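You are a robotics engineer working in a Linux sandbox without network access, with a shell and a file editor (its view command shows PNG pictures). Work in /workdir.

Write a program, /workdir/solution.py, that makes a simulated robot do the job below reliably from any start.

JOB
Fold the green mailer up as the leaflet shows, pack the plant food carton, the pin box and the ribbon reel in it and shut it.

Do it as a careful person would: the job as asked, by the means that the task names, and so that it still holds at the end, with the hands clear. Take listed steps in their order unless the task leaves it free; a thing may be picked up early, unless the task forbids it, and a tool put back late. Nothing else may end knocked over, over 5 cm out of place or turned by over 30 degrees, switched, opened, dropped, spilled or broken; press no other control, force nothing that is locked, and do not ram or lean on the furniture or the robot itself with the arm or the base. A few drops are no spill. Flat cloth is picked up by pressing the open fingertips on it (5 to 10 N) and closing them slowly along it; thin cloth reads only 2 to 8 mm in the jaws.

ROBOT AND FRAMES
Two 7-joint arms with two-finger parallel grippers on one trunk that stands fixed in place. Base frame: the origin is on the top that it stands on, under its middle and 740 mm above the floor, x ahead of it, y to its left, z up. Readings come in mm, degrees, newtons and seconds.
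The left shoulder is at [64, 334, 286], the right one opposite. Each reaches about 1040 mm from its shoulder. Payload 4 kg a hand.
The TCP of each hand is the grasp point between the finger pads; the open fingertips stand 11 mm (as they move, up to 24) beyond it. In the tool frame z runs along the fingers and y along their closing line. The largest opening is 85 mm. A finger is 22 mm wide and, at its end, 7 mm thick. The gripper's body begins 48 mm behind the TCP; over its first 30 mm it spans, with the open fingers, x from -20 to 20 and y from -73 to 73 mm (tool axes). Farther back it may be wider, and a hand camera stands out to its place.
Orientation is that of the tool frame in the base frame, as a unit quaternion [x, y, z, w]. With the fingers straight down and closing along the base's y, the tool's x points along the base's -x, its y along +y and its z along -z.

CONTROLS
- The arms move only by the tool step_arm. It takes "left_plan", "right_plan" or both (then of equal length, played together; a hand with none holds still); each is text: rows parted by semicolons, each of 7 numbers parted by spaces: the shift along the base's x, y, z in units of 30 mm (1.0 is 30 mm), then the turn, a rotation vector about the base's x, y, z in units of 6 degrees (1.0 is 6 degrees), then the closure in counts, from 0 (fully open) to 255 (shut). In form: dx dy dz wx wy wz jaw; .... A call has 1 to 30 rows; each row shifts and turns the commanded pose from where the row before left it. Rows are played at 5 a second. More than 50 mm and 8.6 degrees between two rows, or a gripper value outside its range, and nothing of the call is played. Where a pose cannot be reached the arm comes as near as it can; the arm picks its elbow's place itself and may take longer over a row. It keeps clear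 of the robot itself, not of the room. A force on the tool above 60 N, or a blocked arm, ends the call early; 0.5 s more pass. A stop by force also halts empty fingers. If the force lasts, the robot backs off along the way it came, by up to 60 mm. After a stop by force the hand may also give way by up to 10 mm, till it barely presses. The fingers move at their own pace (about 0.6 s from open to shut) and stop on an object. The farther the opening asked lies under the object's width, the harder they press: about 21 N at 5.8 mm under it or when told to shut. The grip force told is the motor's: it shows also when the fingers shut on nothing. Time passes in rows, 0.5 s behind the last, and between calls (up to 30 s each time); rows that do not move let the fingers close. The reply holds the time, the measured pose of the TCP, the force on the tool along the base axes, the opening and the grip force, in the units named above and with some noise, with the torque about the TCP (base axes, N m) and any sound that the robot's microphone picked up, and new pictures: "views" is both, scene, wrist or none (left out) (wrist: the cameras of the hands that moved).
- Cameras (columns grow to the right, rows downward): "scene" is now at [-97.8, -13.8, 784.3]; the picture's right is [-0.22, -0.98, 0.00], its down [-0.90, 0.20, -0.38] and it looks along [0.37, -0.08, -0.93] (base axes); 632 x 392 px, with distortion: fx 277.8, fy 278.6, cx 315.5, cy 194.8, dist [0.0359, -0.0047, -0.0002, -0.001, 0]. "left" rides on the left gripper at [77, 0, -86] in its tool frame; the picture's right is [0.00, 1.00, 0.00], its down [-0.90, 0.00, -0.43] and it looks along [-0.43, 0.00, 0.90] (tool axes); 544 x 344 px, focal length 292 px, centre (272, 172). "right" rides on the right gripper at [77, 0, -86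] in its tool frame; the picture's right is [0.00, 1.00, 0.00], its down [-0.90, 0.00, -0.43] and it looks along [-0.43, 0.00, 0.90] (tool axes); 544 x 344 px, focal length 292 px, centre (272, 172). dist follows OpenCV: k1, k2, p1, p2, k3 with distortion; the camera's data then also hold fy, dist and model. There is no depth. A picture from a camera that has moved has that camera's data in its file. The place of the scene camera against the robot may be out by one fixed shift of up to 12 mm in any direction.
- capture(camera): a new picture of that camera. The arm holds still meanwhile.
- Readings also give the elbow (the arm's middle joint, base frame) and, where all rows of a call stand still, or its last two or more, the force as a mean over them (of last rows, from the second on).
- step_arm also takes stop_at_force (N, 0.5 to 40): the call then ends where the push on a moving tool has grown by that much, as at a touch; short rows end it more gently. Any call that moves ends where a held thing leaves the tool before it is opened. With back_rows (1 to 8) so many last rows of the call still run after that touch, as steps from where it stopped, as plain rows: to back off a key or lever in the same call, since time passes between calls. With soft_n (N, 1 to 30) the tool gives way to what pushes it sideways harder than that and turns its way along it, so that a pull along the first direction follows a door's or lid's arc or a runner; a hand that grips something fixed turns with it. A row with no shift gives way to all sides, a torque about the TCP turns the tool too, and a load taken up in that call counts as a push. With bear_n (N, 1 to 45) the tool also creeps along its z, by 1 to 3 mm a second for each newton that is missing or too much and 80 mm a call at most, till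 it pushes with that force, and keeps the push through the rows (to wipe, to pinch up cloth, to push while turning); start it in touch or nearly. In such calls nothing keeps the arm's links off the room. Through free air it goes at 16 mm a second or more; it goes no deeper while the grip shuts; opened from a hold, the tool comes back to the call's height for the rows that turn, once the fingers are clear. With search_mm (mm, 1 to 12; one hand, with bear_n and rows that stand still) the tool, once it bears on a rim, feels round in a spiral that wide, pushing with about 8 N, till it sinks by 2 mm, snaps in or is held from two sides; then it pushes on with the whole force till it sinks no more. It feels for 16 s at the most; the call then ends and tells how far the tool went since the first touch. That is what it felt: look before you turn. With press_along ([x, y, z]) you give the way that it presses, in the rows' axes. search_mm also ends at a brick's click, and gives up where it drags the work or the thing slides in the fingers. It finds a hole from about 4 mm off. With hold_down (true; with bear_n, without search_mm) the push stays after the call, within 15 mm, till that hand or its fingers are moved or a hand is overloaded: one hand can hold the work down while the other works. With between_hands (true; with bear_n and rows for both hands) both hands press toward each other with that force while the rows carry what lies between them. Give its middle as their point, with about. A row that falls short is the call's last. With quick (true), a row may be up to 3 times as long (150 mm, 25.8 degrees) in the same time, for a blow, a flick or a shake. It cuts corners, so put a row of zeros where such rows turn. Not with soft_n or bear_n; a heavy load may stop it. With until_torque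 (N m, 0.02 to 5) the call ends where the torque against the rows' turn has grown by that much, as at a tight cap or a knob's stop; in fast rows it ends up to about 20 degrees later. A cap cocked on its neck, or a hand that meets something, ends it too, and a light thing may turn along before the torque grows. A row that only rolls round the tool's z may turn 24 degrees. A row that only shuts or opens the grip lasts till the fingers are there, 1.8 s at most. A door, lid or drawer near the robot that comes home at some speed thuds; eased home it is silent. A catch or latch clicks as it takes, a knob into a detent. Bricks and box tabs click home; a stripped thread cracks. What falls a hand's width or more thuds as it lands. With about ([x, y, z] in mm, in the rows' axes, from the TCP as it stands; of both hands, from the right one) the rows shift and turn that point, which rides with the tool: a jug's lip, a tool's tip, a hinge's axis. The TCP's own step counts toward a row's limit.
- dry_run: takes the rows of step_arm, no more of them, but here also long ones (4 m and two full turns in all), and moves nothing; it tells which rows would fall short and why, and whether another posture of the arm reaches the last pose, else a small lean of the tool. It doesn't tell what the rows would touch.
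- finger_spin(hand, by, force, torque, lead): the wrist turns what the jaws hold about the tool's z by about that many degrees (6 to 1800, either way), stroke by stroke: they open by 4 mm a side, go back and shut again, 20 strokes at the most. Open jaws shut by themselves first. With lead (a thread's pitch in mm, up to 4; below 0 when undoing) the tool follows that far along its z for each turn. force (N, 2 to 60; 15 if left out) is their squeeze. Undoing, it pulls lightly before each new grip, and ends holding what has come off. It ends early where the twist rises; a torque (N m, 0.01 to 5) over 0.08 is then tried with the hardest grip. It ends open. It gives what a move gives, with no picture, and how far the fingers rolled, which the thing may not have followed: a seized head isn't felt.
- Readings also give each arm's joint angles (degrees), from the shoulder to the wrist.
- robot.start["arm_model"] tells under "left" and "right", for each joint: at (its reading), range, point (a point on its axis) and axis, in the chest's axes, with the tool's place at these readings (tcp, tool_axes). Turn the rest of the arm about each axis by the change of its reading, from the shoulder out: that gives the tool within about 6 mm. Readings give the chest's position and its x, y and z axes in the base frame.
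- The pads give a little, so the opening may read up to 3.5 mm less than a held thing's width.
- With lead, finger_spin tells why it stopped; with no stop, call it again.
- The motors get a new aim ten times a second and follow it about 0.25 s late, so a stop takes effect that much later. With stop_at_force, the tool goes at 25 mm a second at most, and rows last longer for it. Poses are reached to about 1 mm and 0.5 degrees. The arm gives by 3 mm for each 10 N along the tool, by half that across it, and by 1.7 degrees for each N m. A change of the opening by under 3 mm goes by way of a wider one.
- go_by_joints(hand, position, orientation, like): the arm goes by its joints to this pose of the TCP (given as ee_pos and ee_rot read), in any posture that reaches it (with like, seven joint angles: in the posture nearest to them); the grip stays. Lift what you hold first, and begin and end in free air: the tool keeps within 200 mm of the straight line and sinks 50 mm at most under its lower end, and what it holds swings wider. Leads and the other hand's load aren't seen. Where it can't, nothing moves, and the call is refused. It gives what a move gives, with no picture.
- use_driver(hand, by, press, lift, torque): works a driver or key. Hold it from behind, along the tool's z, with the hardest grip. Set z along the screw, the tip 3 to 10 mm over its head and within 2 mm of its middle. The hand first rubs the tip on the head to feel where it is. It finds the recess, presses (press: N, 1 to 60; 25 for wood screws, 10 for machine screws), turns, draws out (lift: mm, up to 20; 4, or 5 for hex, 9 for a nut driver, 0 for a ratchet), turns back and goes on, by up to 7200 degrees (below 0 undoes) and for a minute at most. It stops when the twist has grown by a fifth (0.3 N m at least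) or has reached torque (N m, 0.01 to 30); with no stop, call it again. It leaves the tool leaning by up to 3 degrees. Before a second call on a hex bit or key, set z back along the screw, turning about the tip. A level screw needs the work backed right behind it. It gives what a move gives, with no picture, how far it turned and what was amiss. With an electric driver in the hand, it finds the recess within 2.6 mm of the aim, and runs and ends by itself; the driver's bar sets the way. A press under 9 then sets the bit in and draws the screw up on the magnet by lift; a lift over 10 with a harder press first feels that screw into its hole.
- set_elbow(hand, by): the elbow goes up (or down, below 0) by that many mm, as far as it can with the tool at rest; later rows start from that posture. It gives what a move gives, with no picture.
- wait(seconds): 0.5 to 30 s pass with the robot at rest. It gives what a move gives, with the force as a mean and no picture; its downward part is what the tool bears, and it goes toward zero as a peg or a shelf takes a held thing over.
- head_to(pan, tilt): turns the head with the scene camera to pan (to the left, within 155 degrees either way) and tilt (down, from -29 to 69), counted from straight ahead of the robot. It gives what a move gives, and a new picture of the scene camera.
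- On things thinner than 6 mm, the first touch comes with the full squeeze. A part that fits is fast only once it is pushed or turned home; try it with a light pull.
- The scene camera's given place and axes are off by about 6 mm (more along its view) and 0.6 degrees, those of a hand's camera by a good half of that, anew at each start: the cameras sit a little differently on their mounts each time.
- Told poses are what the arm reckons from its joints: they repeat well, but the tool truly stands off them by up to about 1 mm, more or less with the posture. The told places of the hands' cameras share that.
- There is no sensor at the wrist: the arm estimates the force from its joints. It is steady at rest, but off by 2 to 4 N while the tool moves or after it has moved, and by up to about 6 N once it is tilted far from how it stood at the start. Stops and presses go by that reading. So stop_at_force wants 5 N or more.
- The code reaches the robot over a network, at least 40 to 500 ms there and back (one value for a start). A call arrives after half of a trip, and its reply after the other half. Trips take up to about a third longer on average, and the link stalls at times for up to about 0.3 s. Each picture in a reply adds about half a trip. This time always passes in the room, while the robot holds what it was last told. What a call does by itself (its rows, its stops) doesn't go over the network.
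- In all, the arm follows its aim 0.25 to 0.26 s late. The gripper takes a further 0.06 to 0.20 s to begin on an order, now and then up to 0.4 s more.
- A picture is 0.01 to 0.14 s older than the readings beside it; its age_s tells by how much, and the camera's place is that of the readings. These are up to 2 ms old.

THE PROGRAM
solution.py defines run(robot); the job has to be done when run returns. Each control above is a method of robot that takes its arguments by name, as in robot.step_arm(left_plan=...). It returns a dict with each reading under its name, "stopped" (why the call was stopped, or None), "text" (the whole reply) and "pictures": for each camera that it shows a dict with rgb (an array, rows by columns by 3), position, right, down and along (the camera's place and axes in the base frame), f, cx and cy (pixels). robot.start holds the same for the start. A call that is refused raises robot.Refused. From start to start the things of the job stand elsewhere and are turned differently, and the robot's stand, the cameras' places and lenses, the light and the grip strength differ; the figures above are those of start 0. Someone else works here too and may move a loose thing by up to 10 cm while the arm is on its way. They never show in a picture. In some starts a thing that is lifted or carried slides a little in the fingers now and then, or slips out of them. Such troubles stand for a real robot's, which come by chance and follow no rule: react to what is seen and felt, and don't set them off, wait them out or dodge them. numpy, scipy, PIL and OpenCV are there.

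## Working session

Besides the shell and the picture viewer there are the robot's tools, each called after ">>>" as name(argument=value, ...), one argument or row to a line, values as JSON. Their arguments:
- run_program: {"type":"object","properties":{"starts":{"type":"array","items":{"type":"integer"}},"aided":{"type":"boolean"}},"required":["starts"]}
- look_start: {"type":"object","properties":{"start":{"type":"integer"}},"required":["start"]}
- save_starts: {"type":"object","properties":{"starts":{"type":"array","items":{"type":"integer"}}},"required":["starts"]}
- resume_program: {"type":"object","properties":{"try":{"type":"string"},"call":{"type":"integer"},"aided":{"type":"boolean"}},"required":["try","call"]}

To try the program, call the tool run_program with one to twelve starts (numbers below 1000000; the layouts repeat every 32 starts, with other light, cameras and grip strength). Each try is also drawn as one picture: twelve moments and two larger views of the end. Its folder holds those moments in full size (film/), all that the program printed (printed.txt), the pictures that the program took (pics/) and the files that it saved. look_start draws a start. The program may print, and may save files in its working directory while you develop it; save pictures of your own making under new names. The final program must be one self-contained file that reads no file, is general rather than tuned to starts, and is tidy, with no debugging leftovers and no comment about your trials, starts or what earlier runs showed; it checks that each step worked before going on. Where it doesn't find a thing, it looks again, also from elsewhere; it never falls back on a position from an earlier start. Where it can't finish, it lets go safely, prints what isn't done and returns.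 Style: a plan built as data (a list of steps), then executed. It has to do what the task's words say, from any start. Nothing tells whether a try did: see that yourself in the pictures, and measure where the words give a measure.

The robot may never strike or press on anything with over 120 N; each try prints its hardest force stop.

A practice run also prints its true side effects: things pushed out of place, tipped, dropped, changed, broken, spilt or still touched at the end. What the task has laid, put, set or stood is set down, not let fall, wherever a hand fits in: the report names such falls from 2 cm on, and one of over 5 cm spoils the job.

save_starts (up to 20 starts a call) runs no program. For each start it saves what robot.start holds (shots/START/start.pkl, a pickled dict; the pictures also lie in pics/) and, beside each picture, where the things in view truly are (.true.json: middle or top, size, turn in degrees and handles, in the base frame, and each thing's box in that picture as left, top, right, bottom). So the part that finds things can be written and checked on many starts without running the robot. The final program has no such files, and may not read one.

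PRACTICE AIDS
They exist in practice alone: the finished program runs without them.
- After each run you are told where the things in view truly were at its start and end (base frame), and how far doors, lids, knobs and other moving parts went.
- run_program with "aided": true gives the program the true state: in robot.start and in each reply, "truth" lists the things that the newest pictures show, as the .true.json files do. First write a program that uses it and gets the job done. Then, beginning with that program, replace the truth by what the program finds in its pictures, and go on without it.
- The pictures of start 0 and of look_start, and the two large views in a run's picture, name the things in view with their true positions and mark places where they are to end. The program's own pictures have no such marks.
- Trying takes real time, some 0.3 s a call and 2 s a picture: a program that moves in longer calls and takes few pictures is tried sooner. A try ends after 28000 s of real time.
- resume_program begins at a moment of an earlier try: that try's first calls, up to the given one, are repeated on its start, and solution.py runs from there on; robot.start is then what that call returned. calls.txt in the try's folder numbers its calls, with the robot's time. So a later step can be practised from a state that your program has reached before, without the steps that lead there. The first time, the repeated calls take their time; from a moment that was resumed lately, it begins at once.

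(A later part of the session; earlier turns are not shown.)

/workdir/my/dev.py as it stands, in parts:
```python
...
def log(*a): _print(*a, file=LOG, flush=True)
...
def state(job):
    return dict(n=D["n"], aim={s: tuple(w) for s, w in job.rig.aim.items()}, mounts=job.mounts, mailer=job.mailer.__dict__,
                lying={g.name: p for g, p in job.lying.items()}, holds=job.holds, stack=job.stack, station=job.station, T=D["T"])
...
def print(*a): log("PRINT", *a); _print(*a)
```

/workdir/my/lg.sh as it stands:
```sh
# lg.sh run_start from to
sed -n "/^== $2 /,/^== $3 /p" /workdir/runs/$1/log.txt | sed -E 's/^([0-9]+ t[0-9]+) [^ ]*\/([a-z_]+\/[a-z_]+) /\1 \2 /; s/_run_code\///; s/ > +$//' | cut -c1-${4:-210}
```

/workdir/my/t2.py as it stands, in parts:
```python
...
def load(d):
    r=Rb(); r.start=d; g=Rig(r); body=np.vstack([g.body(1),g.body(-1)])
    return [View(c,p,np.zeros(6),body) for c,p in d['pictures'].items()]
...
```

```bash
cd /workdir && python3 - <<'E'
import glob,re,numpy as np
R={}
for f in sorted(glob.glob('runs/0[45][09]*/log.txt')):
    step=0
    for l in open(f):
        if l.startswith('=='): step=int(l.split()[1])
        m=re.search(r'FIT .* err\[(.*?)\]',l)
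        if m: R.setdefault(step,[]).append(list(map(float,m.group(1).split(','))))
for k,v in sorted(R.items()):
    A=np.array(v); print(k,len(A),np.median(A,0).round(1),np.percentile(A,5,0).round(1),np.percentile(A,95,0).round(1))
E
sh my/lg.sh 050_start9 17 24 200
```

```text
0 24 [1.  0.8 0. ] [-4.7 -2.4 -0.6] [4.5 3.3 0.2]
2 160 [ 0.   0.6 -0.1] [-4.6 -4.6 -0.7] [4.5 3.5 0.5]
3 24 [-0.3 -0.5  0.2] [-0.9 -1.9 -0.3] [0.3 0.1 0.5]
4 24 [ 0.1 -0.4  0.2] [-0.5 -1.7 -0.3] [0.8 0.4 0.5]
5 24 [ 0.4 -0.5  0.2] [-0.4 -1.9 -0.3] [1.1 0.2 0.5]
6 24 [ 0.2 -0.2  0. ] [-0.7 -1.6 -0.4] [0.9 0.6 0.4]
7 51 [-0.1  0.   0. ] [-0.6 -1.2 -0.4] [1.2 0.7 0.5]
8 23 [-0.4 -0.2  0. ] [-0.8 -1.1 -0.4] [0.5 0.8 0.5]
9 23 [-0.3  0.   0. ] [-0.9 -0.9 -0.4] [0.7 0.8 0.5]
10 23 [-0.6 -0.3  0.1] [-1.2 -1.5 -0.4] [0.2 0.5 0.4]
11 46 [-0.7 -0.1  0.1] [-1.3 -1.2 -0.6] [0.  0.9 0.5]
12 66 [-1.3 -0.7  0. ] [-2.3 -1.8 -0.5] [0.1 0.5 0.5]
13 55 [-1.2 -0.9  0.1] [ -2.5 -26.7  -0.5] [-0.1  0.7  0.6]
14 40 [-1.5 -0.8  0.3] [-2.4 -1.2 -0.3] [-0.8  0.   0.6]
15 32 [-2.  -1.2  0.1] [-2.9 -2.  -0.4] [-1.1  0.2  0.4]
16 91 [-2.  -0.1  0.6] [ -59.7 -143.5  -78.8] [105.2 142.2 121.3]
17 17 [-1.8 -0.2 -0.2] [ -75.1 -162.3  -32.5] [32.9 30.3  1. ]
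18 11 [-1.9 -0.1  0. ] [-2.6 -0.8 -0.4] [-1.5  0.7  0.6]
19 11 [-2.2  0.8 -0.2] [-3.1  0.2 -0.3] [-1.5  1.8  0.6]
20 23 [-2.1  0.4  0.6] [-2.8 -1.4 -0.3] [-0.9  2.7  1.2]
21 26 [-1.8 -0.6  0. ] [-2.6 -1.5 -0.4] [-1.2  0.3  0.8]
22 33 [-2.2  1.7  0.7] [-2.6 -1.  -0.2] [-1.5  2.4  1. ]
23 21 [-1.8 -0.3  0.2] [-2.3 -1.1  0. ] [-1.4  1.2  0.8]
== 17 pack the pin box (call 296, cpu 24)
297 t534 travel/fly | r (-478,-174,370) F(2,1,0) w85
298 t536 travel/fly | r J (0,0,0) q(-14,21,1,70,5,107,16) like(-15,0,5,16)
299 DRY every row is in reach
300 t538 travel/fly | l (338,-56,114) F(1,0,1) w73
  GOOD pin box (277,381,139) (278,382,140)
302 t541 pick/close_in | l (350,-41,29) F(1,0,0) w74
  GOOD pin box (277,381,139) (278,382,140)
  GRASP pin box left (277,381,5) (3,261,5,0,10,-44)
304 t543 close_on/close_on | l (352,-37,6) F(1,0,1) w74
305 t545 close_on/close_on | l (353,-37,31) F(1,0,1) w44 >  @pin=277,380,33,140,0  
306 t552 travel/fly | l (0,-24,111) F(0,-1,-1) w44 >  @pin=262,30,113,-90,0  
307 t554 travel/fly | l J (0,0,0) q(51,17,2,125,-14,30,-128) like(50,0,-13,-129)
308 t555 pack/transfer | l (0,-2,86) F(-1,-3,0) w44 >  @pin=240,30,88,-90,0  
309 t558 transfer/put | l (0,0,24) F(0,0,2) w44 >  @pin=237,30,27,-90,0  
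310 t562 put/release | l (0,-25,112) F(0,-1,0) w52
311 t566 travel/fly | l (136,-45,215) F(0,1,-1) w85 | r (-135,-45,215) F(0,1,0) w85
312 t568 travel/fly | r J (0,0,0) q(38,10,-4,112,-4,62,-40) like(41,0,-4,-39)
  FIT 0.82 (237,28,90) err[-1.7, -0.7, -0.3] LWT=83/86 LIW=96/93 RWT=83/86 RIW=96/93
== 18 pack the ribbon reel (call 315, cpu 25)
316 t573 travel/fly | r (-478,-174,371) F(1,-1,0) w85
317 DRY every row is in reach
318 t578 travel/fly | l (470,-62,115) F(1,-1,-1) w85
319 t579 travel/fly | l J (0,0,1) q(-28,21,2,122,6,46,26) like(-29,0,7,24)
  GOOD ribbon reel (279,498,0) (279,499,169)
321 t581 pick/close_in | l (469,-43,30) F(0,0,-1) w85
  GOOD ribbon reel (279,498,0) (279,499,169)
  GRASP ribbon reel left (279,498,5) (31,323,5,0,10,-31)
323 t583 close_on/close_on | l (469,-39,7) F(1,-1,0) w85
324 t586 close_on/close_on | l (469,-39,30) F(1,-2,-1) w54 >  @rib=279,497,34,169,0  
325 t591 travel/fly | l (0,-25,110) F(1,0,-1) w54 >  @rib=262,29,113,169,0  
326 t592 pack/transfer | l (0,-2,85) F(1,-1,-2) w54 >  @rib=240,28,88,169,0  
327 t595 transfer/put | l (-1,0,39) F(0,-1,1) w54 >  @rib=237,28,43,169,0  
328 t598 put/release | l (0,-25,111) F(1,0,0) w62
329 t602 travel/fly | l (135,-45,214) F(0,0,0) w85 | r (-135,-45,215) F(0,0,0) w85
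  FIT 0.82 (237,29,90) err[-1.7, -0.4, -0.3] LWT=83/86 LIW=96/93 RWT=83/86 RIW=96/93
== 19 fold the first wing in (call 332, cpu 26)
333 t606 travel/fly | l (89,-45,100) F(0,0,0) w30
334 t609 keep_hold/take_hold | l (90,-25,45) F(-1,0,0) w30
335 t611 keep_hold/take_hold | l (90,-25,45) F(1,2,10) w10 (9.6 g34)
336 t613 travel/fly | (l F(2,2,11)) | r (-169,79,122) F(3,-1,0) w0
337 t614 fold_wing | (l F(5,0,10)) | r (-148,81,123) F(-10,1,6) w0 >  @gre=236,32,2,87,0 @pla=234,33,11,-93,0 @pin=234,33,27,-93,0 @rib=234,31,43,166,0 RW=7  
338 t617 fold_wing | (l F(4,0,11)) | r (-117,28,122) F(0,0,0) w0 >  RW=66  
339 t619 fold_wing | (l F(3,0,10)) | r (-47,42,122) F(1,-1,1) w0 >  @gre=238,31,2,89,0 @pla=236,32,11,-92,0 @pin=236,32,27,-92,0 @rib=236,30,43,168,0 RW=149 L=-2  
340 t623 fold_wing | (l F(3,0,10)) | r (-39,66,122) F(0,0,-1) w0 >  RW=172 L=-9  
341 t625 fold_wing | (l F(3,0,11)) | r (-130,5,122) F(2,0,-1) w0 >  RW=98  
342 t626 travel/fly | (l F(3,1,11)) | r (-136,-45,215) F(2,1,0) w85 >  L=-2  
  FIT 0.82 (236,31,89) err[-1.7, 0.8, -0.2] LWT=83/86 RWT=83/86 RIW=96/93
== 20 fold the second wing in (call 345, cpu 27)
346 t630 keep_hold/let_go | l (88,-45,100) F(0,0,-2) w30 >  @gre=239,29,2,89,0 @pla=237,30,11,-91,0 @pin=237,30,27,-91,0 @rib=236,28,43,168,0  
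347 t632 travel/fly | l (135,-45,215) F(0,-1,-1) w85
  FIT 0.77 (237,30,89) err[-2.1, 1.1, 0.2] RWT=83/86 RIW=96/93
351 t634 travel/fly | r (-89,-45,99) F(2,0,0) w30
352 t638 keep_hold/take_hold | r (-90,-25,45) F(2,0,-1) w30
353 t640 keep_hold/take_hold | r (-90,-25,44) F(0,2,6) w10 (9.6 g33) >  @rib=236,30,43,168,0  
354 t642 travel/fly | l (169,77,121) F(0,0,0) w0
355 t644 fold_wing | l (147,79,123) F(12,1,5) w0 | (r F(-4,-1,6)) >  @gre=235,26,2,92,0 @pla=234,27,11,-89,0 @pin=233,27,27,-89,0 @rib=233,25,43,170,0 LW=5  
356 t646 fold_wing | l (116,27,122) F(2,1,1) w0 | (r F(-4,0,7)) >  LW=66  
357 t648 fold_wing | l (47,40,122) F(3,1,-1) w0 | (r F(-3,0,8)) >  @gre=238,28,2,90,0 @pla=236,29,11,-91,0 @pin=236,29,27,-91,0 @rib=235,27,43,169,0 LW=148  
358 t652 fold_wing | l (38,65,121) F(2,-1,0) w0 | (r F(-2,0,7)) >  LW=172 L=-9  
359 t655 fold_wing | l (129,4,122) F(1,0,-1) w0 >  @rib=236,29,43,168,0 LW=98  
360 t657 travel/fly | l (134,-45,215) F(0,0,-1) w85 | (r F(-2,1,8)) >  L=-2  
363 see  @pin=236,31,27,-91,0
  FIT 0.87 (237,28,89) err[-1.1, -0.5, 0.5] L=-5/-2 RWT=83/86
== 21 press the side walls home (call 363, cpu 27)
364 t660 keep_hold/let_go | r (-88,-45,100) F(1,0,0) w30 >  @gre=238,30,2,89,0 @pla=237,31,11,-91,0  
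365 t662 travel/fly | r (-136,-45,215) F(1,0,1) w85
  FIT 0.84 (236,29,89) err[-1.7, -0.7, -0.0] BW=87/83 L=-6/-1
369 t665 travel/fly | l (87,-20,102) F(1,-1,0) w0 >  [89.6 84.6 94.8 tabX 85.5 z 3.2]  
370 t667 seat_sides | l (86,-20,74) F(0,2,16) w0 >  [89.6 84.6 94.8 tabX 85.5 z 3.2]  
371 t668 seat_sides/press | l (86,-20,73) F(0,4,27) w0 >  [89.6 86.5 93.9 tabX 86.7 z 3.0]  
372 t669 seat_sides/press | l (85,-21,73) F(1,4,41) w0 >  [89.6 88.6 91.8 tabX 86.7 z 2.7]  
373 t670 seat_sides | l (87,-20,104) F(1,0,-1) w0 >  [89.5 87.8 91.6 tabX 85.5 z 2.8]  
374 t672 travel/fly | l (135,-44,215) F(0,0,-1) w85 >  [89.5 87.8 91.6 tabX 85.5 z 2.8]  
  FIT 0.81 (237,30,89) err[-2.2, -1.1, -0.6] BW=87/84 L=-6/-1 LWT=91/88 LIW=95/92
378 t674 travel/fly | r (-87,-20,102) F(2,-1,2) w0 >  [89.6 84.6 94.7 tabX 85.4 z 3.2]  
379 t676 seat_sides | r (-86,-21,75) F(1,2,18) w0 >  [90.4 84.7 94.7 tabX 85.5 z 3.1]  
380 t678 seat_sides/press | r (-86,-21,74) F(-1,3,28) w0 >  [90.4 86.3 93.3 tabX 85.7 z 2.9]  
381 t679 seat_sides/press | r (-86,-20,74) F(-3,5,41) w0 >  [90.4 88.1 91.6 tabX 85.8 z 2.7]  
382 t680 seat_sides | r (-87,-20,103) F(1,-2,-1) w0 >  [90.0 87.9 91.5 tabX 85.5 z 2.8]  
383 t682 travel/fly | r (-135,-45,215) F(1,1,0) w85 >  [90.0 87.9 91.5 tabX 85.5 z 2.8]  
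  FIT 0.81 (237,30,89) err[-2.0, -1.0, -0.5] BW=87/84 L=-6/-1 LWT=91/88 LIW=95/92
== 22 fold the tuck flap (call 386, cpu 28)
387 t685 travel/fly | r (-126,0,92) F(0,1,0) w80
388 t687 travel/fly | r J (0,0,-1) q(4,24,-20,142,-58,26,34) like(7,-18,-55,32)
389 t688 travel/fly | r J (0,0,0) q(20,22,0,142,-64,33,42) like(20,0,-64,42)
390 t690 keep_hold/take_hold | r (-127,0,61) F(2,1,0) w80
391 t692 keep_hold/take_hold | r (-126,0,52) F(0,4,9) w82
392 t694 keep_hold/press | r (-127,0,51) F(0,5,19) w83
393 t698 travel/fly | l (25,77,269) F(0,-1,0) w60 | (r F(-1,5,18)) >  @gre=239,32,2,90,0 @pin=237,33,27,-91,0  
394 t700 travel/fly | l J (0,0,1) q(44,0,-26,110,0,70,21) like(70,0,0,21) | (r F(0,4,18))
395 t702 fold_tuck | l (25,76,213) F(-1,-2,0) w3 | (r F(-1,5,18)) >  @pla=237,33,11,-91,0 T=7  
396 t707 fold_tuck | l (25,74,191) F(4,-1,3) w3 | (r F(-1,4,18)) >  T=78 L=-15  
397 t710 fold_tuck | l (25,15,251) F(1,1,-1) w30 | (r F(-1,4,18)) >  T=41 L=1  
398 t714 travel/fly | l (135,-45,215) F(0,-1,-1) w85 | (r F(0,4,18))
  FIT 0.79 (237,31,90) err[-1.1, -1.1, 0.0] BW=87/84 L=-4/1 T=45/41 LWT=91/88 LIW=95/92
== 23 shut the lid (call 401, cpu 29)
402 t716 keep_hold/press | r (-126,1,51) F(-3,4,21) w84
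403 t719 travel/fly | l (10,30,266) F(0,-1,-2) w0 | (r F(-3,4,21))
404 t721 travel/fly | l J (0,0,0) q(50,8,-6,102,-7,76,36) like(55,0,-8,38) | (r F(-3,4,20))
405 t723 shut_lid | l (10,100,172) F(0,0,0) w0 | (r F(-3,4,21))
406 t724 shut_lid | l (10,46,168) F(0,2,-1) w20 | (r F(-2,4,21)) >  L=27  
407 t726 shut_lid | l (10,-39,137) F(0,0,0) w55 | (r F(-2,4,21)) >  T=44 L=56  
408 t728 shut_lid | l (9,-22,111) F(0,-2,2) w53 | (r F(-3,4,21)) >  T=99  
409 t729 shut_lid | l (9,-27,94) F(2,-2,2) w52 | (r F(-2,4,21)) >  L=67  
410 t731 shut_lid | l (9,-24,76) F(1,0,1) w52 | (r F(-1,4,21)) >  L=91 T=86  
411 t732 shut_lid | l (9,-25,72) F(1,0,4) w52 | (r F(0,4,21)) >  L=95 T=83  
412 t733 shut_lid | l (10,-24,100) F(0,1,-1) w52 | (r F(0,4,22))
413 t735 travel/fly | l (10,-40,100) F(0,0,-1) w0 | (r F(0,4,22))
414 t740 shut_lid | l (9,-40,71) F(0,0,1) w0 | (r F(0,4,21))
415 t741 shut_lid | l (10,-40,130) F(0,-1,-1) w0 | (r F(0,3,21))
416 t744 travel/fly | l (135,-45,215) F(0,0,-1) w85 | (r F(0,4,20))
417 t746 travel/fly | l J (0,0,0) q(38,5,6,118,-4,62,-30) like(33,0,-4,-31) | (r F(0,4,20))
  FIT 0.74 (237,32,90) err[-1.0, -1.0, 0.4] L=79/96 T=85/82 LWT=91/88 LIW=95/92
421 t750 travel/fly | l (9,-40,100) F(1,-1,-1) w0 | (r F(0,3,21))
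422 t751 travel/fly | l J (-1,0,0) q(51,22,-3,117,2,40,35) like(53,0,0,37) | (r F(0,4,21))
423 t756 shut_lid | l (10,-40,71) F(1,-1,1) w0 | (r F(0,4,21))
424 t757 shut_lid | l (10,-40,131) F(1,-1,0) w0 | (r F(0,4,21))
425 t760 travel/fly | l (135,-45,215) F(0,0,-1) w85 | (r F(0,4,21))
426 t762 travel/fly | l J (0,0,0) q(38,5,6,118,-4,62,-30) like(32,0,-4,-31) | (r F(0,4,21))
  FIT 0.76 (237,32,90) err[-1.9, -1.0, 0.4] L=81/96 T=85/82 LWT=91/88 LIW=95/92
430 t766 travel/fly | l (10,-39,100) F(0,-1,0) w0 | (r F(0,3,20))
431 t768 travel/fly | l J (0,0,0) q(52,22,-1,118,0,40,36) like(53,0,0,37) | (r F(0,3,20))
432 t772 shut_lid | l (10,-40,71) F(0,0,0) w0 | (r F(0,3,20))
433 t773 shut_lid | l (10,-40,130) F(1,0,-1) w0 | (r F(0,3,20))
434 t776 travel/fly | l (136,-45,215) F(0,1,-1) w85 | (r F(-1,3,20))
435 t778 travel/fly | l J (0,0,0) q(38,5,7,118,-4,62,-30) like(33,0,-4,-31) | (r F(0,3,20))
  FIT 0.75 (237,32,90) err[-1.8, -1.0, 0.4] L=80/96 T=85/82 LWT=90/88 LIW=95/92
439 t783 travel/fly | l (11,-40,100) F(0,0,0) w0 | (r F(0,2,20))
440 t785 travel/fly | l J (1,0,0) q(51,22,-1,118,0,40,36) like(53,0,0,37) | (r F(0,2,20))
441 t789 shut_lid | l (11,-40,71) F(1,1,1) w0 | (r F(-1,2,20))
442 t790 shut_lid | l (10,-40,131) F(0,0,-1) w0 | (r F(-1,2,20))
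443 t794 travel/fly | l (135,-45,215) F(0,0,0) w85 | (r F(-1,2,19))
444 t795 travel/fly | l J (0,-1,0) q(32,5,0,118,-4,62,-31) like(33,0,-4,-31) | (r F(0,2,19))
  FIT 0.77 (237,33,90) err[-1.7, -0.4, 0.5] L=80/96 T=85/82 LWT=90/87 LIW=95/92
FAILED 23 shut the lid
448 t798 give_up/recover | l (135,-45,218) F(0,0,-2) w85 | (r F(-1,2,19))
449 t800 give_up/recover | l (135,-46,222) F(1,0,-1) w85 | (r F(-1,2,20))
450 t802 give_up/let_go | r (-129,2,91) F(0,1,-2) w80
451 t806 travel/fly | l (416,-176,370) F(-1,-1,-1) w85 | r (-484,-168,370) F(1,0,1) w84
452 t808 travel/fly | l J (0,0,0) q(-15,21,0,70,5,106,16) like(-15,0,5,16)
453 t809 travel/fly | r J (0,0,0) q(-6,21,15,70,1,106,21) like(-5,15,1,21)
454 t811 travel/fly | r J (0,0,0) q(-14,21,1,70,4,106,16) like(-15,0,5,16)
PRINT Not done: shut the lid
```

```bash
cd /workdir && for d in runs/050_*; do echo $d; grep -E "fold_side.*(click|left the tool)|PRINT" $d/log.txt | sed -E 's/\| \(.*\) >/>/; s/the held thing left the tool/LEFT/' | cut -c1-230 | awk 'NR<=7'; done 2>&1 | head -90
```

```text
runs/050_start0
192 t347 module_as_main/_run_code/fold_side | l (90,6,13) F(1,0,1) w13 (12.9 g0) >  [89.9 82.0 97.4 tabX 85.6 z 3.5] stopped in row 11 (left hand): LEFT; the commanded pose is now the measured one {'heard': 'click, click'}
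235 t416 module_as_main/_run_code/fold_side | r (-90,6,12) F(2,1,2) w10 (9.5 g6) >  [89.7 87.2 93.2 tabX 86.7 z 2.9] stopped in row 10 (right hand): LEFT; the commanded pose is now the measured one {'heard': 'click, click'}
236 t417 ain/_run_code/fold_side/after_stop | l (90,-5,44) F(1,-1,-1) w10 (9.5 g21) | r (-90,6,12) F(2,0,3) w10 (9.5 g5) >  [89.7 91.5 88.9 tabX 86.7 z 2.4] stopped in row 3 (right hand): LEFT; the commanded pose is now the measur
PRINT pack the plant food carton: the mailer does not look as it should
PRINT pack the plant food carton: the mailer does not look as it should
PRINT pack the plant food carton: the mailer does not look as it should
PRINT pack the plant food carton: the mailer does not look as it should
runs/050_start10
PRINT slide the blank to the middle: stopped in row 17 (right hand): the arm was blocked (hand on something outside); the commanded pose is now the measured one
PRINT fold the second front ear in: stopped in row 5 (left hand): the force on the tool passed its limit at 60 N (the readings are from after the stop); the commanded pose is now the measured one
PRINT fold the second front ear in: stopped in row 4 (left hand): the force on the tool passed its limit at 88 N (the readings are from after the stop); the commanded pose is now the measured one
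PRINT fold the second front ear in: stopped in row 4 (left hand): the force on the tool passed its limit at 68 N (the readings are from after the stop); the commanded pose is now the measured one
PRINT fold the second front ear in: stopped in row 4 (left hand): the force on the tool passed its limit at 71 N (the readings are from after the stop); the commanded pose is now the measured one
PRINT Not done: fold the second front ear in
runs/050_start12
221 t466 module_as_main/_run_code/fold_side | l (91,6,12) F(1,2,2) w10 (9.6 g6) >  [89.6 84.2 96.1 tabX 86.6 z 3.3] stopped in row 11 (left hand): LEFT; the commanded pose is now the measured one {'heard': 'click, click'}
222 t468 ain/_run_code/fold_side/after_stop | l (91,6,12) F(1,2,4) w10 (9.6 g6) | r (-90,27,5) F(-1,1,3) w3 >  [89.6 85.8 94.6 tabX 86.7 z 3.1] stopped in row 2 (left hand): LEFT; the commanded pose is now the measured one 
223 t469 de/fold_side/after_stop/after_stop | l (90,6,12) F(0,0,3) w10 (9.6 g5) | r (-91,27,5) F(-1,0,3) w3 >  [89.6 85.8 94.6 tabX 86.7 z 3.1] stopped in row 1 (left hand): LEFT; the commanded pose is now the measured one 
268 t553 module_as_main/_run_code/fold_side | r (-90,6,12) F(-1,0,-1) w10 (9.6 g6) >  [89.6 87.6 92.8 tabX 86.7 z 2.8] stopped in row 10 (right hand): LEFT; the commanded pose is now the measured one {'heard': 'click, click'}
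269 t555 ain/_run_code/fold_side/after_stop | l (90,-5,44) F(-1,0,2) w10 (9.6 g25) | r (-91,5,11) F(-2,-1,2) w10 (9.6 g5) >  [89.8 91.6 88.8 tabX 86.7 z 2.3] stopped in row 3 (right hand): LEFT; the commanded pose is now the measu
270 t556 de/fold_side/after_stop/after_stop | l (90,-5,44) F(-1,1,2) w10 (9.6 g26) | r (-90,5,11) F(-3,-1,2) w10 (9.6 g6) >  [89.9 91.6 88.8 tabX 86.7 z 2.3] stopped in row 1 (right hand): LEFT; the commanded pose is now the measu
PRINT Not done: shut the lid
runs/050_start14
PRINT make room on the bench: stopped in row 18 (right hand): LEFT; the commanded pose is now the measured one
234 t413 module_as_main/_run_code/fold_side | l (91,6,12) F(-1,2,-1) w10 (9.6 g6) >  [89.6 85.2 95.2 tabX 86.7 z 3.1] stopped in row 11 (left hand): LEFT; the commanded pose is now the measured one {'heard': 'click, click'}
235 t414 ain/_run_code/fold_side/after_stop | l (91,6,12) F(2,2,2) w10 (9.6 g6) | r (-90,25,6) F(-1,3,3) w3 >  [89.6 86.8 93.6 tabX 86.7 z 2.9] stopped in row 2 (left hand): LEFT; the commanded pose is now the measured one 
236 t416 de/fold_side/after_stop/after_stop | l (91,6,12) F(1,2,1) w10 (9.6 g6) | r (-90,25,6) F(0,3,4) w3 >  [89.6 87.2 93.1 tabX 86.6 z 2.9] stopped in row 1 (left hand): LEFT; the commanded pose is now the measured one 
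280 t479 module_as_main/_run_code/fold_side >  [89.7 81.2 99.1 tabX 86.6 z 3.6]  {'heard': 'click, click'}
PRINT pack the plant food carton: the mailer does not look as it should
PRINT pack the plant food carton: the mailer does not look as it should
runs/050_start15
231 t503 module_as_main/_run_code/fold_side | l (91,5,12) F(2,0,3) w10 (9.6 g5) >  [89.6 85.9 94.4 tabX 86.6 z 3.0] stopped in row 10 (left hand): LEFT; the commanded pose is now the measured one {'heard': 'click, click'}
232 t504 ain/_run_code/fold_side/after_stop | l (91,5,12) F(3,1,4) w10 (9.6 g5) | r (-89,26,5) F(-2,4,4) w3 >  [89.8 85.9 94.5 tabX 86.7 z 3.0] stopped in row 3 (left hand): LEFT; the commanded pose is now the measured one 
233 t506 de/fold_side/after_stop/after_stop | l (91,6,11) F(3,0,4) w10 (9.6 g5) | r (-89,26,5) F(0,3,4) w3 >  [89.6 87.6 92.8 tabX 86.7 z 2.8] stopped in row 1 (left hand): LEFT; the commanded pose is now the measured one 
PRINT roll the first side wall in: stopped in row 1 (left hand): LEFT; the commanded pose is now the measured one
297 t620 module_as_main/_run_code/fold_side | r (-91,7,12) F(0,2,1) w10 (9.6 g4) >  [89.6 85.3 95.0 tabX 86.6 z 3.1] stopped in row 9 (right hand): LEFT; the commanded pose is now the measured one {'heard': 'click, click'}
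PRINT pack the plant food carton: the mailer does not look as it should
PRINT pack the plant food carton: the mailer does not look as it should
runs/050_start19
176 t295 module_as_main/_run_code/fold_side | l (91,6,12) F(9,3,30) w9 (9.3 g8) >  [89.7 85.5 94.8 tabX 86.6 z 3.1]  {'heard': 'click, click'}
222 t361 module_as_main/_run_code/fold_side | r (-90,8,17) F(-1,2,-2) w10 (9.9 g4) >  [90.4 58.6 120.3 tabX 85.9 z 6.1] stopped in row 4 (right hand): LEFT; the commanded pose is now the measured one 
223 t363 ain/_run_code/fold_side/after_stop | l (89,-5,44) F(2,1,7) w10 (9.6 g38) | r (-90,6,11) F(-5,3,34) w10 (9.9 g6) >  [90.0 91.1 89.4 tabX 86.8 z 2.4]  {'heard': 'click, click'}
PRINT pack the plant food carton: the mailer does not look as it should
PRINT pack the plant food carton: the mailer does not look as it should
PRINT pack the plant food carton: the mailer does not look as it should
PRINT pack the plant food carton: the mailer does not look as it should
runs/050_start2
PRINT make room on the bench: stopped in row 10 (right hand): LEFT; the commanded pose is now the measured one
201 t372 module_as_main/_run_code/fold_side | l (91,6,12) F(2,1,1) w10 (9.9 g6) >  [89.7 82.5 97.8 tabX 86.6 z 3.4] stopped in row 12 (left hand): LEFT; the commanded pose is now the measured one {'heard': 'click, click'}
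202 t373 ain/_run_code/fold_side/after_stop | l (91,6,12) F(2,1,2) w10 (9.9 g6) | r (-90,26,5) F(-2,2,2) w3 >  [89.6 84.4 96.0 tabX 86.7 z 3.2] stopped in row 1 (left hand): LEFT; the commanded pose is now the measured one 
203 t374 de/fold_side/after_stop/after_stop | l (90,6,11) F(2,0,2) w10 (9.9 g6) | r (-90,26,5) F(-1,2,3) w3 >  [89.6 86.0 94.3 tabX 86.6 z 3.0] stopped in row 1 (left hand): LEFT; the commanded pose is now the measured one 
210 t383 module_as_main/_run_code/fold_side | l (90,6,11) F(2,2,1) w10 (9.9 g6) >  [89.9 86.7 93.7 tabX 86.7 z 2.9] stopped in row 1 (left hand): LEFT; the commanded pose is now the measured one 
252 t456 module_as_main/_run_code/fold_side >  [89.6 88.9 91.4 tabX 86.6 z 2.7]  {'heard': 'click, click'}
PRINT pack the plant food carton: the mailer does not look as it should
runs/050_start21
208 t448 module_as_main/_run_code/fold_side | l (90,8,21) F(-1,1,2) w13 >  [90.4 51.0 124.4 tabX 82.3 z 7.0] stopped in row 1 (left hand): LEFT; the commanded pose is now the measured one 
210 t453 module_as_main/_run_code/fold_side | l (90,6,12) F(3,0,2) w10 (9.7 g6) >  [89.6 84.0 96.3 tabX 86.6 z 3.3] stopped in row 10 (left hand): LEFT; the commanded pose is now the measured one {'heard': 'click, click'}
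211 t454 ain/_run_code/fold_side/after_stop | l (90,6,12) F(3,1,3) w10 (9.7 g6) | r (-91,25,5) F(-1,-1,1) w3 >  [89.6 85.9 94.5 tabX 86.7 z 3.0] stopped in row 3 (left hand): LEFT; the commanded pose is now the measured one 
212 t456 de/fold_side/after_stop/after_stop | l (90,6,12) F(3,-1,3) w10 (9.7 g6) | r (-91,25,5) F(-1,0,2) w3 >  [89.9 86.0 94.4 tabX 86.7 z 3.0] stopped in row 1 (left hand): LEFT; the commanded pose is now the measured one 
255 t527 module_as_main/_run_code/fold_side | r (-90,6,11) F(-2,-1,-1) w10 (9.7 g5) >  [89.6 88.6 91.8 tabX 86.7 z 2.7] stopped in row 10 (right hand): LEFT; the commanded pose is now the measured one {'heard': 'click, click'}
PRINT pack the plant food carton: the mailer does not look as it should
PRINT pack the plant food carton: the mailer does not look as it should
runs/050_start26
223 t413 module_as_main/_run_code/fold_side | l (90,6,14) F(4,0,4) w10 (10.0 g2) >  [90.1 64.5 114.5 tabX 85.7 z 5.5] stopped in row 10 (left hand): LEFT; the commanded pose is now the measured one 
234 t427 module_as_main/_run_code/fold_side | l (89,8,22) F(2,1,0) w12 (12.4 g1) >  [90.2 57.2 118.8 tabX 82.6 z 6.4] stopped in row 7 (left hand): LEFT; the commanded pose is now the measured one 
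237 t431 module_as_main/_run_code/fold_side | l (90,8,18) F(3,0,0) w9 (9.2 g4) >  [90.3 60.9 118.8 tabX 86.7 z 5.9] stopped in row 4 (left hand): LEFT; the commanded pose is now the measured one 
238 t433 ain/_run_code/fold_side/after_stop | l (91,6,12) F(3,1,2) w10 (9.6 g5) | r (-90,25,5) F(-1,2,3) w3 >  [89.6 86.2 94.2 tabX 86.7 z 3.0] stopped in row 6 (left hand): LEFT; the commanded pose is now the measured one {'heard
239 t434 de/fold_side/after_stop/after_stop | l (91,7,12) F(4,1,3) w10 (9.6 g5) | r (-90,25,5) F(-2,2,4) w3 >  [89.6 86.4 93.9 tabX 86.6 z 3.0] stopped in row 3 (left hand): LEFT; the commanded pose is now the measured one 
PRINT roll the first side wall in: stopped in row 1 (left hand): LEFT; the commanded pose is now the measured one
301 t521 module_as_main/_run_code/fold_side | r (-89,8,23) F(0,0,1) w12 (11.5 g11) >  [90.4 53.0 123.8 tabX 83.8 z 6.8] stopped in row 2 (right hand): LEFT; the commanded pose is now the measured one 
runs/050_start5
194 t398 module_as_main/_run_code/fold_side | l (91,6,12) F(1,0,2) w10 (9.5 g4) >  [89.6 85.9 94.4 tabX 86.6 z 3.0] stopped in row 10 (left hand): LEFT; the commanded pose is now the measured one {'heard': 'click, click'}
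195 t400 ain/_run_code/fold_side/after_stop | l (90,6,12) F(0,-1,2) w10 (9.5 g4) | r (-90,26,5) F(0,-1,3) w3 >  [89.7 85.9 94.5 tabX 86.7 z 3.0] stopped in row 3 (left hand): LEFT; the commanded pose is now the measured one 
196 t401 de/fold_side/after_stop/after_stop | l (90,6,11) F(1,-1,3) w10 (9.5 g4) | r (-90,26,5) F(2,2,4) w3 >  [89.7 86.7 93.7 tabX 86.7 z 2.9] stopped in row 1 (left hand): LEFT; the commanded pose is now the measured one 
PRINT roll the first side wall in: stopped in row 1 (left hand): LEFT; the commanded pose is now the measured one
216 t436 module_as_main/_run_code/fold_side | l (89,7,14) F(-1,-2,0) w10 (9.5 g4) >  [89.6 85.1 95.3 tabX 86.7 z 3.1] stopped in row 6 (left hand): LEFT; the commanded pose is now the measured one 
217 t437 ain/_run_code/fold_side/after_stop | l (89,6,11) F(-1,0,3) w10 (9.5 g4) | r (-91,26,5) F(1,1,4) w3 >  [89.8 86.9 93.5 tabX 86.7 z 2.9] stopped in row 5 (left hand): LEFT; the commanded pose is now the measured one 
218 t439 de/fold_side/after_stop/after_stop | l (89,6,11) F(-2,0,2) w10 (9.5 g4) | r (-91,26,5) F(1,1,4) w3 >  [89.7 88.4 92.0 tabX 86.7 z 2.7] stopped in row 2 (left hand): LEFT; the commanded pose is now the measured one 
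runs/050_start6
261 t554 module_as_main/_run_code/fold_side | l (90,5,12) F(1,1,0) w10 (9.7 g5) >  [89.8 83.9 96.4 tabX 86.6 z 3.3] stopped in row 10 (left hand): LEFT; the commanded pose is now the measured one {'heard': 'click, click'}
262 t555 ain/_run_code/fold_side/after_stop | l (90,5,12) F(-1,2,2) w10 (9.7 g4) | r (-91,26,5) F(-3,0,4) w3 >  [89.8 85.8 94.6 tabX 86.7 z 3.0] stopped in row 3 (left hand): LEFT; the commanded pose is now the measured one 
263 t557 de/fold_side/after_stop/after_stop | l (90,5,12) F(2,3,1) w10 (9.7 g4) | r (-91,26,5) F(-1,-1,5) w3 >  [89.8 86.4 94.0 tabX 86.7 z 3.0] stopped in row 1 (left hand): LEFT; the commanded pose is now the measured one 
PRINT roll the first side wall in: stopped in row 1 (left hand): LEFT; the commanded pose is now the measured one
325 t672 module_as_main/_run_code/fold_side | r (-90,7,11) F(-2,-1,3) w10 (9.7 g5) >  [89.6 87.2 93.2 tabX 86.7 z 2.9] stopped in row 10 (right hand): LEFT; the commanded pose is now the measured one {'heard': 'click, click'}
326 t673 ain/_run_code/fold_side/after_stop | l (90,-5,44) F(-2,3,0) w10 (9.7 g24) | r (-90,6,11) F(-2,0,3) w10 (9.7 g5) >  [89.9 91.4 89.1 tabX 86.8 z 2.3] stopped in row 3 (right hand): LEFT; the commanded pose is now the measur
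327 t675 de/fold_side/after_stop/after_stop | l (90,-5,44) F(0,3,0) w10 (9.7 g24) | r (-90,6,11) F(-1,0,3) w10 (9.7 g4) >  [89.8 91.3 89.1 tabX 86.7 z 2.4] stopped in row 1 (right hand): LEFT; the commanded pose is now the measure
runs/050_start9
204 t383 module_as_main/_run_code/fold_side | l (91,6,12) F(2,1,1) w10 (9.6 g6) >  [89.6 84.2 96.2 tabX 86.7 z 3.3] stopped in row 10 (left hand): LEFT; the commanded pose is now the measured one {'heard': 'click, click'}
205 t384 ain/_run_code/fold_side/after_stop | l (91,6,12) F(2,2,2) w10 (9.6 g5) | r (-90,25,5) F(0,0,2) w3 >  [89.6 86.1 94.2 tabX 86.6 z 3.0] stopped in row 3 (left hand): LEFT; the commanded pose is now the measured one 
```

```bash
cd /workdir && python3 - <<'E'
import glob,re,pickle
for d in sorted(glob.glob('runs/0[45][09]_*')):
    try: A=dict(pickle.load(open(d+'/state.pkl','rb'))['arm'])
    except Exception as e: continue
    o=[]
    for l in open(d+'/log.txt'):
        m=re.match(r'(\d+) t\d+ \S*take_hold \| ([lr]) .*? w(\d+)',l)
        if m and int(m.group(3))<15:
            h={'l':'left','r':'right'}[m.group(2)]; r=A[int(m.group(1))]; o.append(f"{r[h+'_grip_width']:.1f}/{r[h+'_gripper_force']:.0f}")
    print(d[5:],' '.join(o))
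E
sh my/lg.sh 050_start6 12 13 170 | head -24
```

```text
049_start0 2.8/16 9.5/20 9.5/21 9.5/20 9.5/21
049_start1 2.8/17 9.6/22 9.6/22 9.6/22 9.6/21
049_start17 2.8/24 9.6/29 9.6/28 9.6/28 9.6/29
049_start19 2.8/33
049_start21 2.9/25
049_start26 2.9/26
049_start29 2.9/20 9.6/25 9.6/25 9.6/24 9.6/24
049_start3 2.7/22 9.7/27 9.7/27 9.7/26 9.7/26
049_start4 2.8/30 9.5/35 9.5/21 9.5/34 9.5/34
049_start6 2.7/20 9.7/25 9.7/24
049_start7 2.8/30 9.6/35 9.6/35 9.6/34 9.6/34
049_start9 2.8/29 9.6/34 9.6/34 0.0/27
050_start0 2.8/16 9.5/21 9.5/21
050_start10 
050_start12 2.9/21 9.6/25 9.6/26 9.6/26 9.6/26
050_start14 2.9/27 9.6/32 9.6/31
050_start15 2.8/23 9.6/28 9.6/27
050_start19 2.8/34 9.6/38 9.6/39
050_start2 2.7/23 9.6/27 9.6/27
050_start21 2.9/25 9.7/30 9.7/30
050_start26 2.9/26 9.6/31 9.6/32
050_start5 2.8/15 9.5/20 9.5/19 9.5/19 9.5/20
050_start6 2.7/20 9.7/25 9.7/24 9.7/25 9.7/25
050_start9 2.8/29 2.8/28 9.6/34 9.6/34 9.6/34 9.6/33
== 12 fold the back wall up (call 201, cpu 20)
202 t435 travel/fly | r (-23,0,112) F(-2,-1,1) w50
203 t440 keep_hold/take_hold | r (-23,0,17) F(-1,-1,1) w50
204 t442 keep_hold/take_hold | r (-23,-1,4) F(-1,0,20) w52
205 t443 keep_hold/press | r (-23,-1,4) F(-2,3,31) w54
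206 t445 keep_hold/press | r (-23,-1,4) F(-2,4,36) w55
207 t447 travel/fly | l (91,143,94) F(-3,1,-2) w0 | (r F(-1,4,36))
208 t449 raise_back_wall | l (90,132,19) F(-2,7,2) w0 | (r F(-2,4,36))
209 t454 raise_back_wall | l (89,46,71) F(-1,2,9) w0 | (r F(-2,2,32)) >  @gre=311,-137,2,89,0 LBE=95 BW=85  
  FIT 0.96 (310,-138,89) err[-0.6, -1.4, -0.1] LBE=90/95
213 t458 raise_back_wall | (l F(-2,2,8)) | r (-90,0,89) F(1,-1,0) w30
214 t462 raise_back_wall/take_hold | (l F(-2,2,8)) | r (-90,26,9) F(0,-1,1) w30
215 t475 raise_back_wall/take_hold | (l F(-2,1,8)) | r (-90,25,5) F(0,-2,4) w4
216 t477 raise_back_wall | l (191,21,137) F(-1,0,0) w0 >  @gre=313,-138,2,88,0 BW=40 LBE=90  
217 t478 raise_back_wall/press | r (-90,25,5) F(-1,1,18) w0
218 t479 raise_back_wall/press | r (-89,25,4) F(-1,2,29) w0
219 t481 travel/fly | l (135,-46,216) F(-3,1,-2) w85 | (r F(-2,2,30))
220 see  RBE=89
  FIT 0.92 (312,-138,88) err[-1.2, 0.5, 0.3] 
223 t486 keep_hold/let_go | r (-90,0,90) F(0,-1,-1) w30
224 t487 travel/fly | r (-135,-46,215) F(0,-1,-1) w85
  FIT 0.92 (313,-138,88) err[-0.3, 0.2, 0.4] 
228 t491 travel/fly | r (-23,0,112) F(-2,-1,0) w50
229 t493 travel/fly | r J (0,0,0) q(26,22,-1,118,-7,51,-24) like(27,0,-8,-24)
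```

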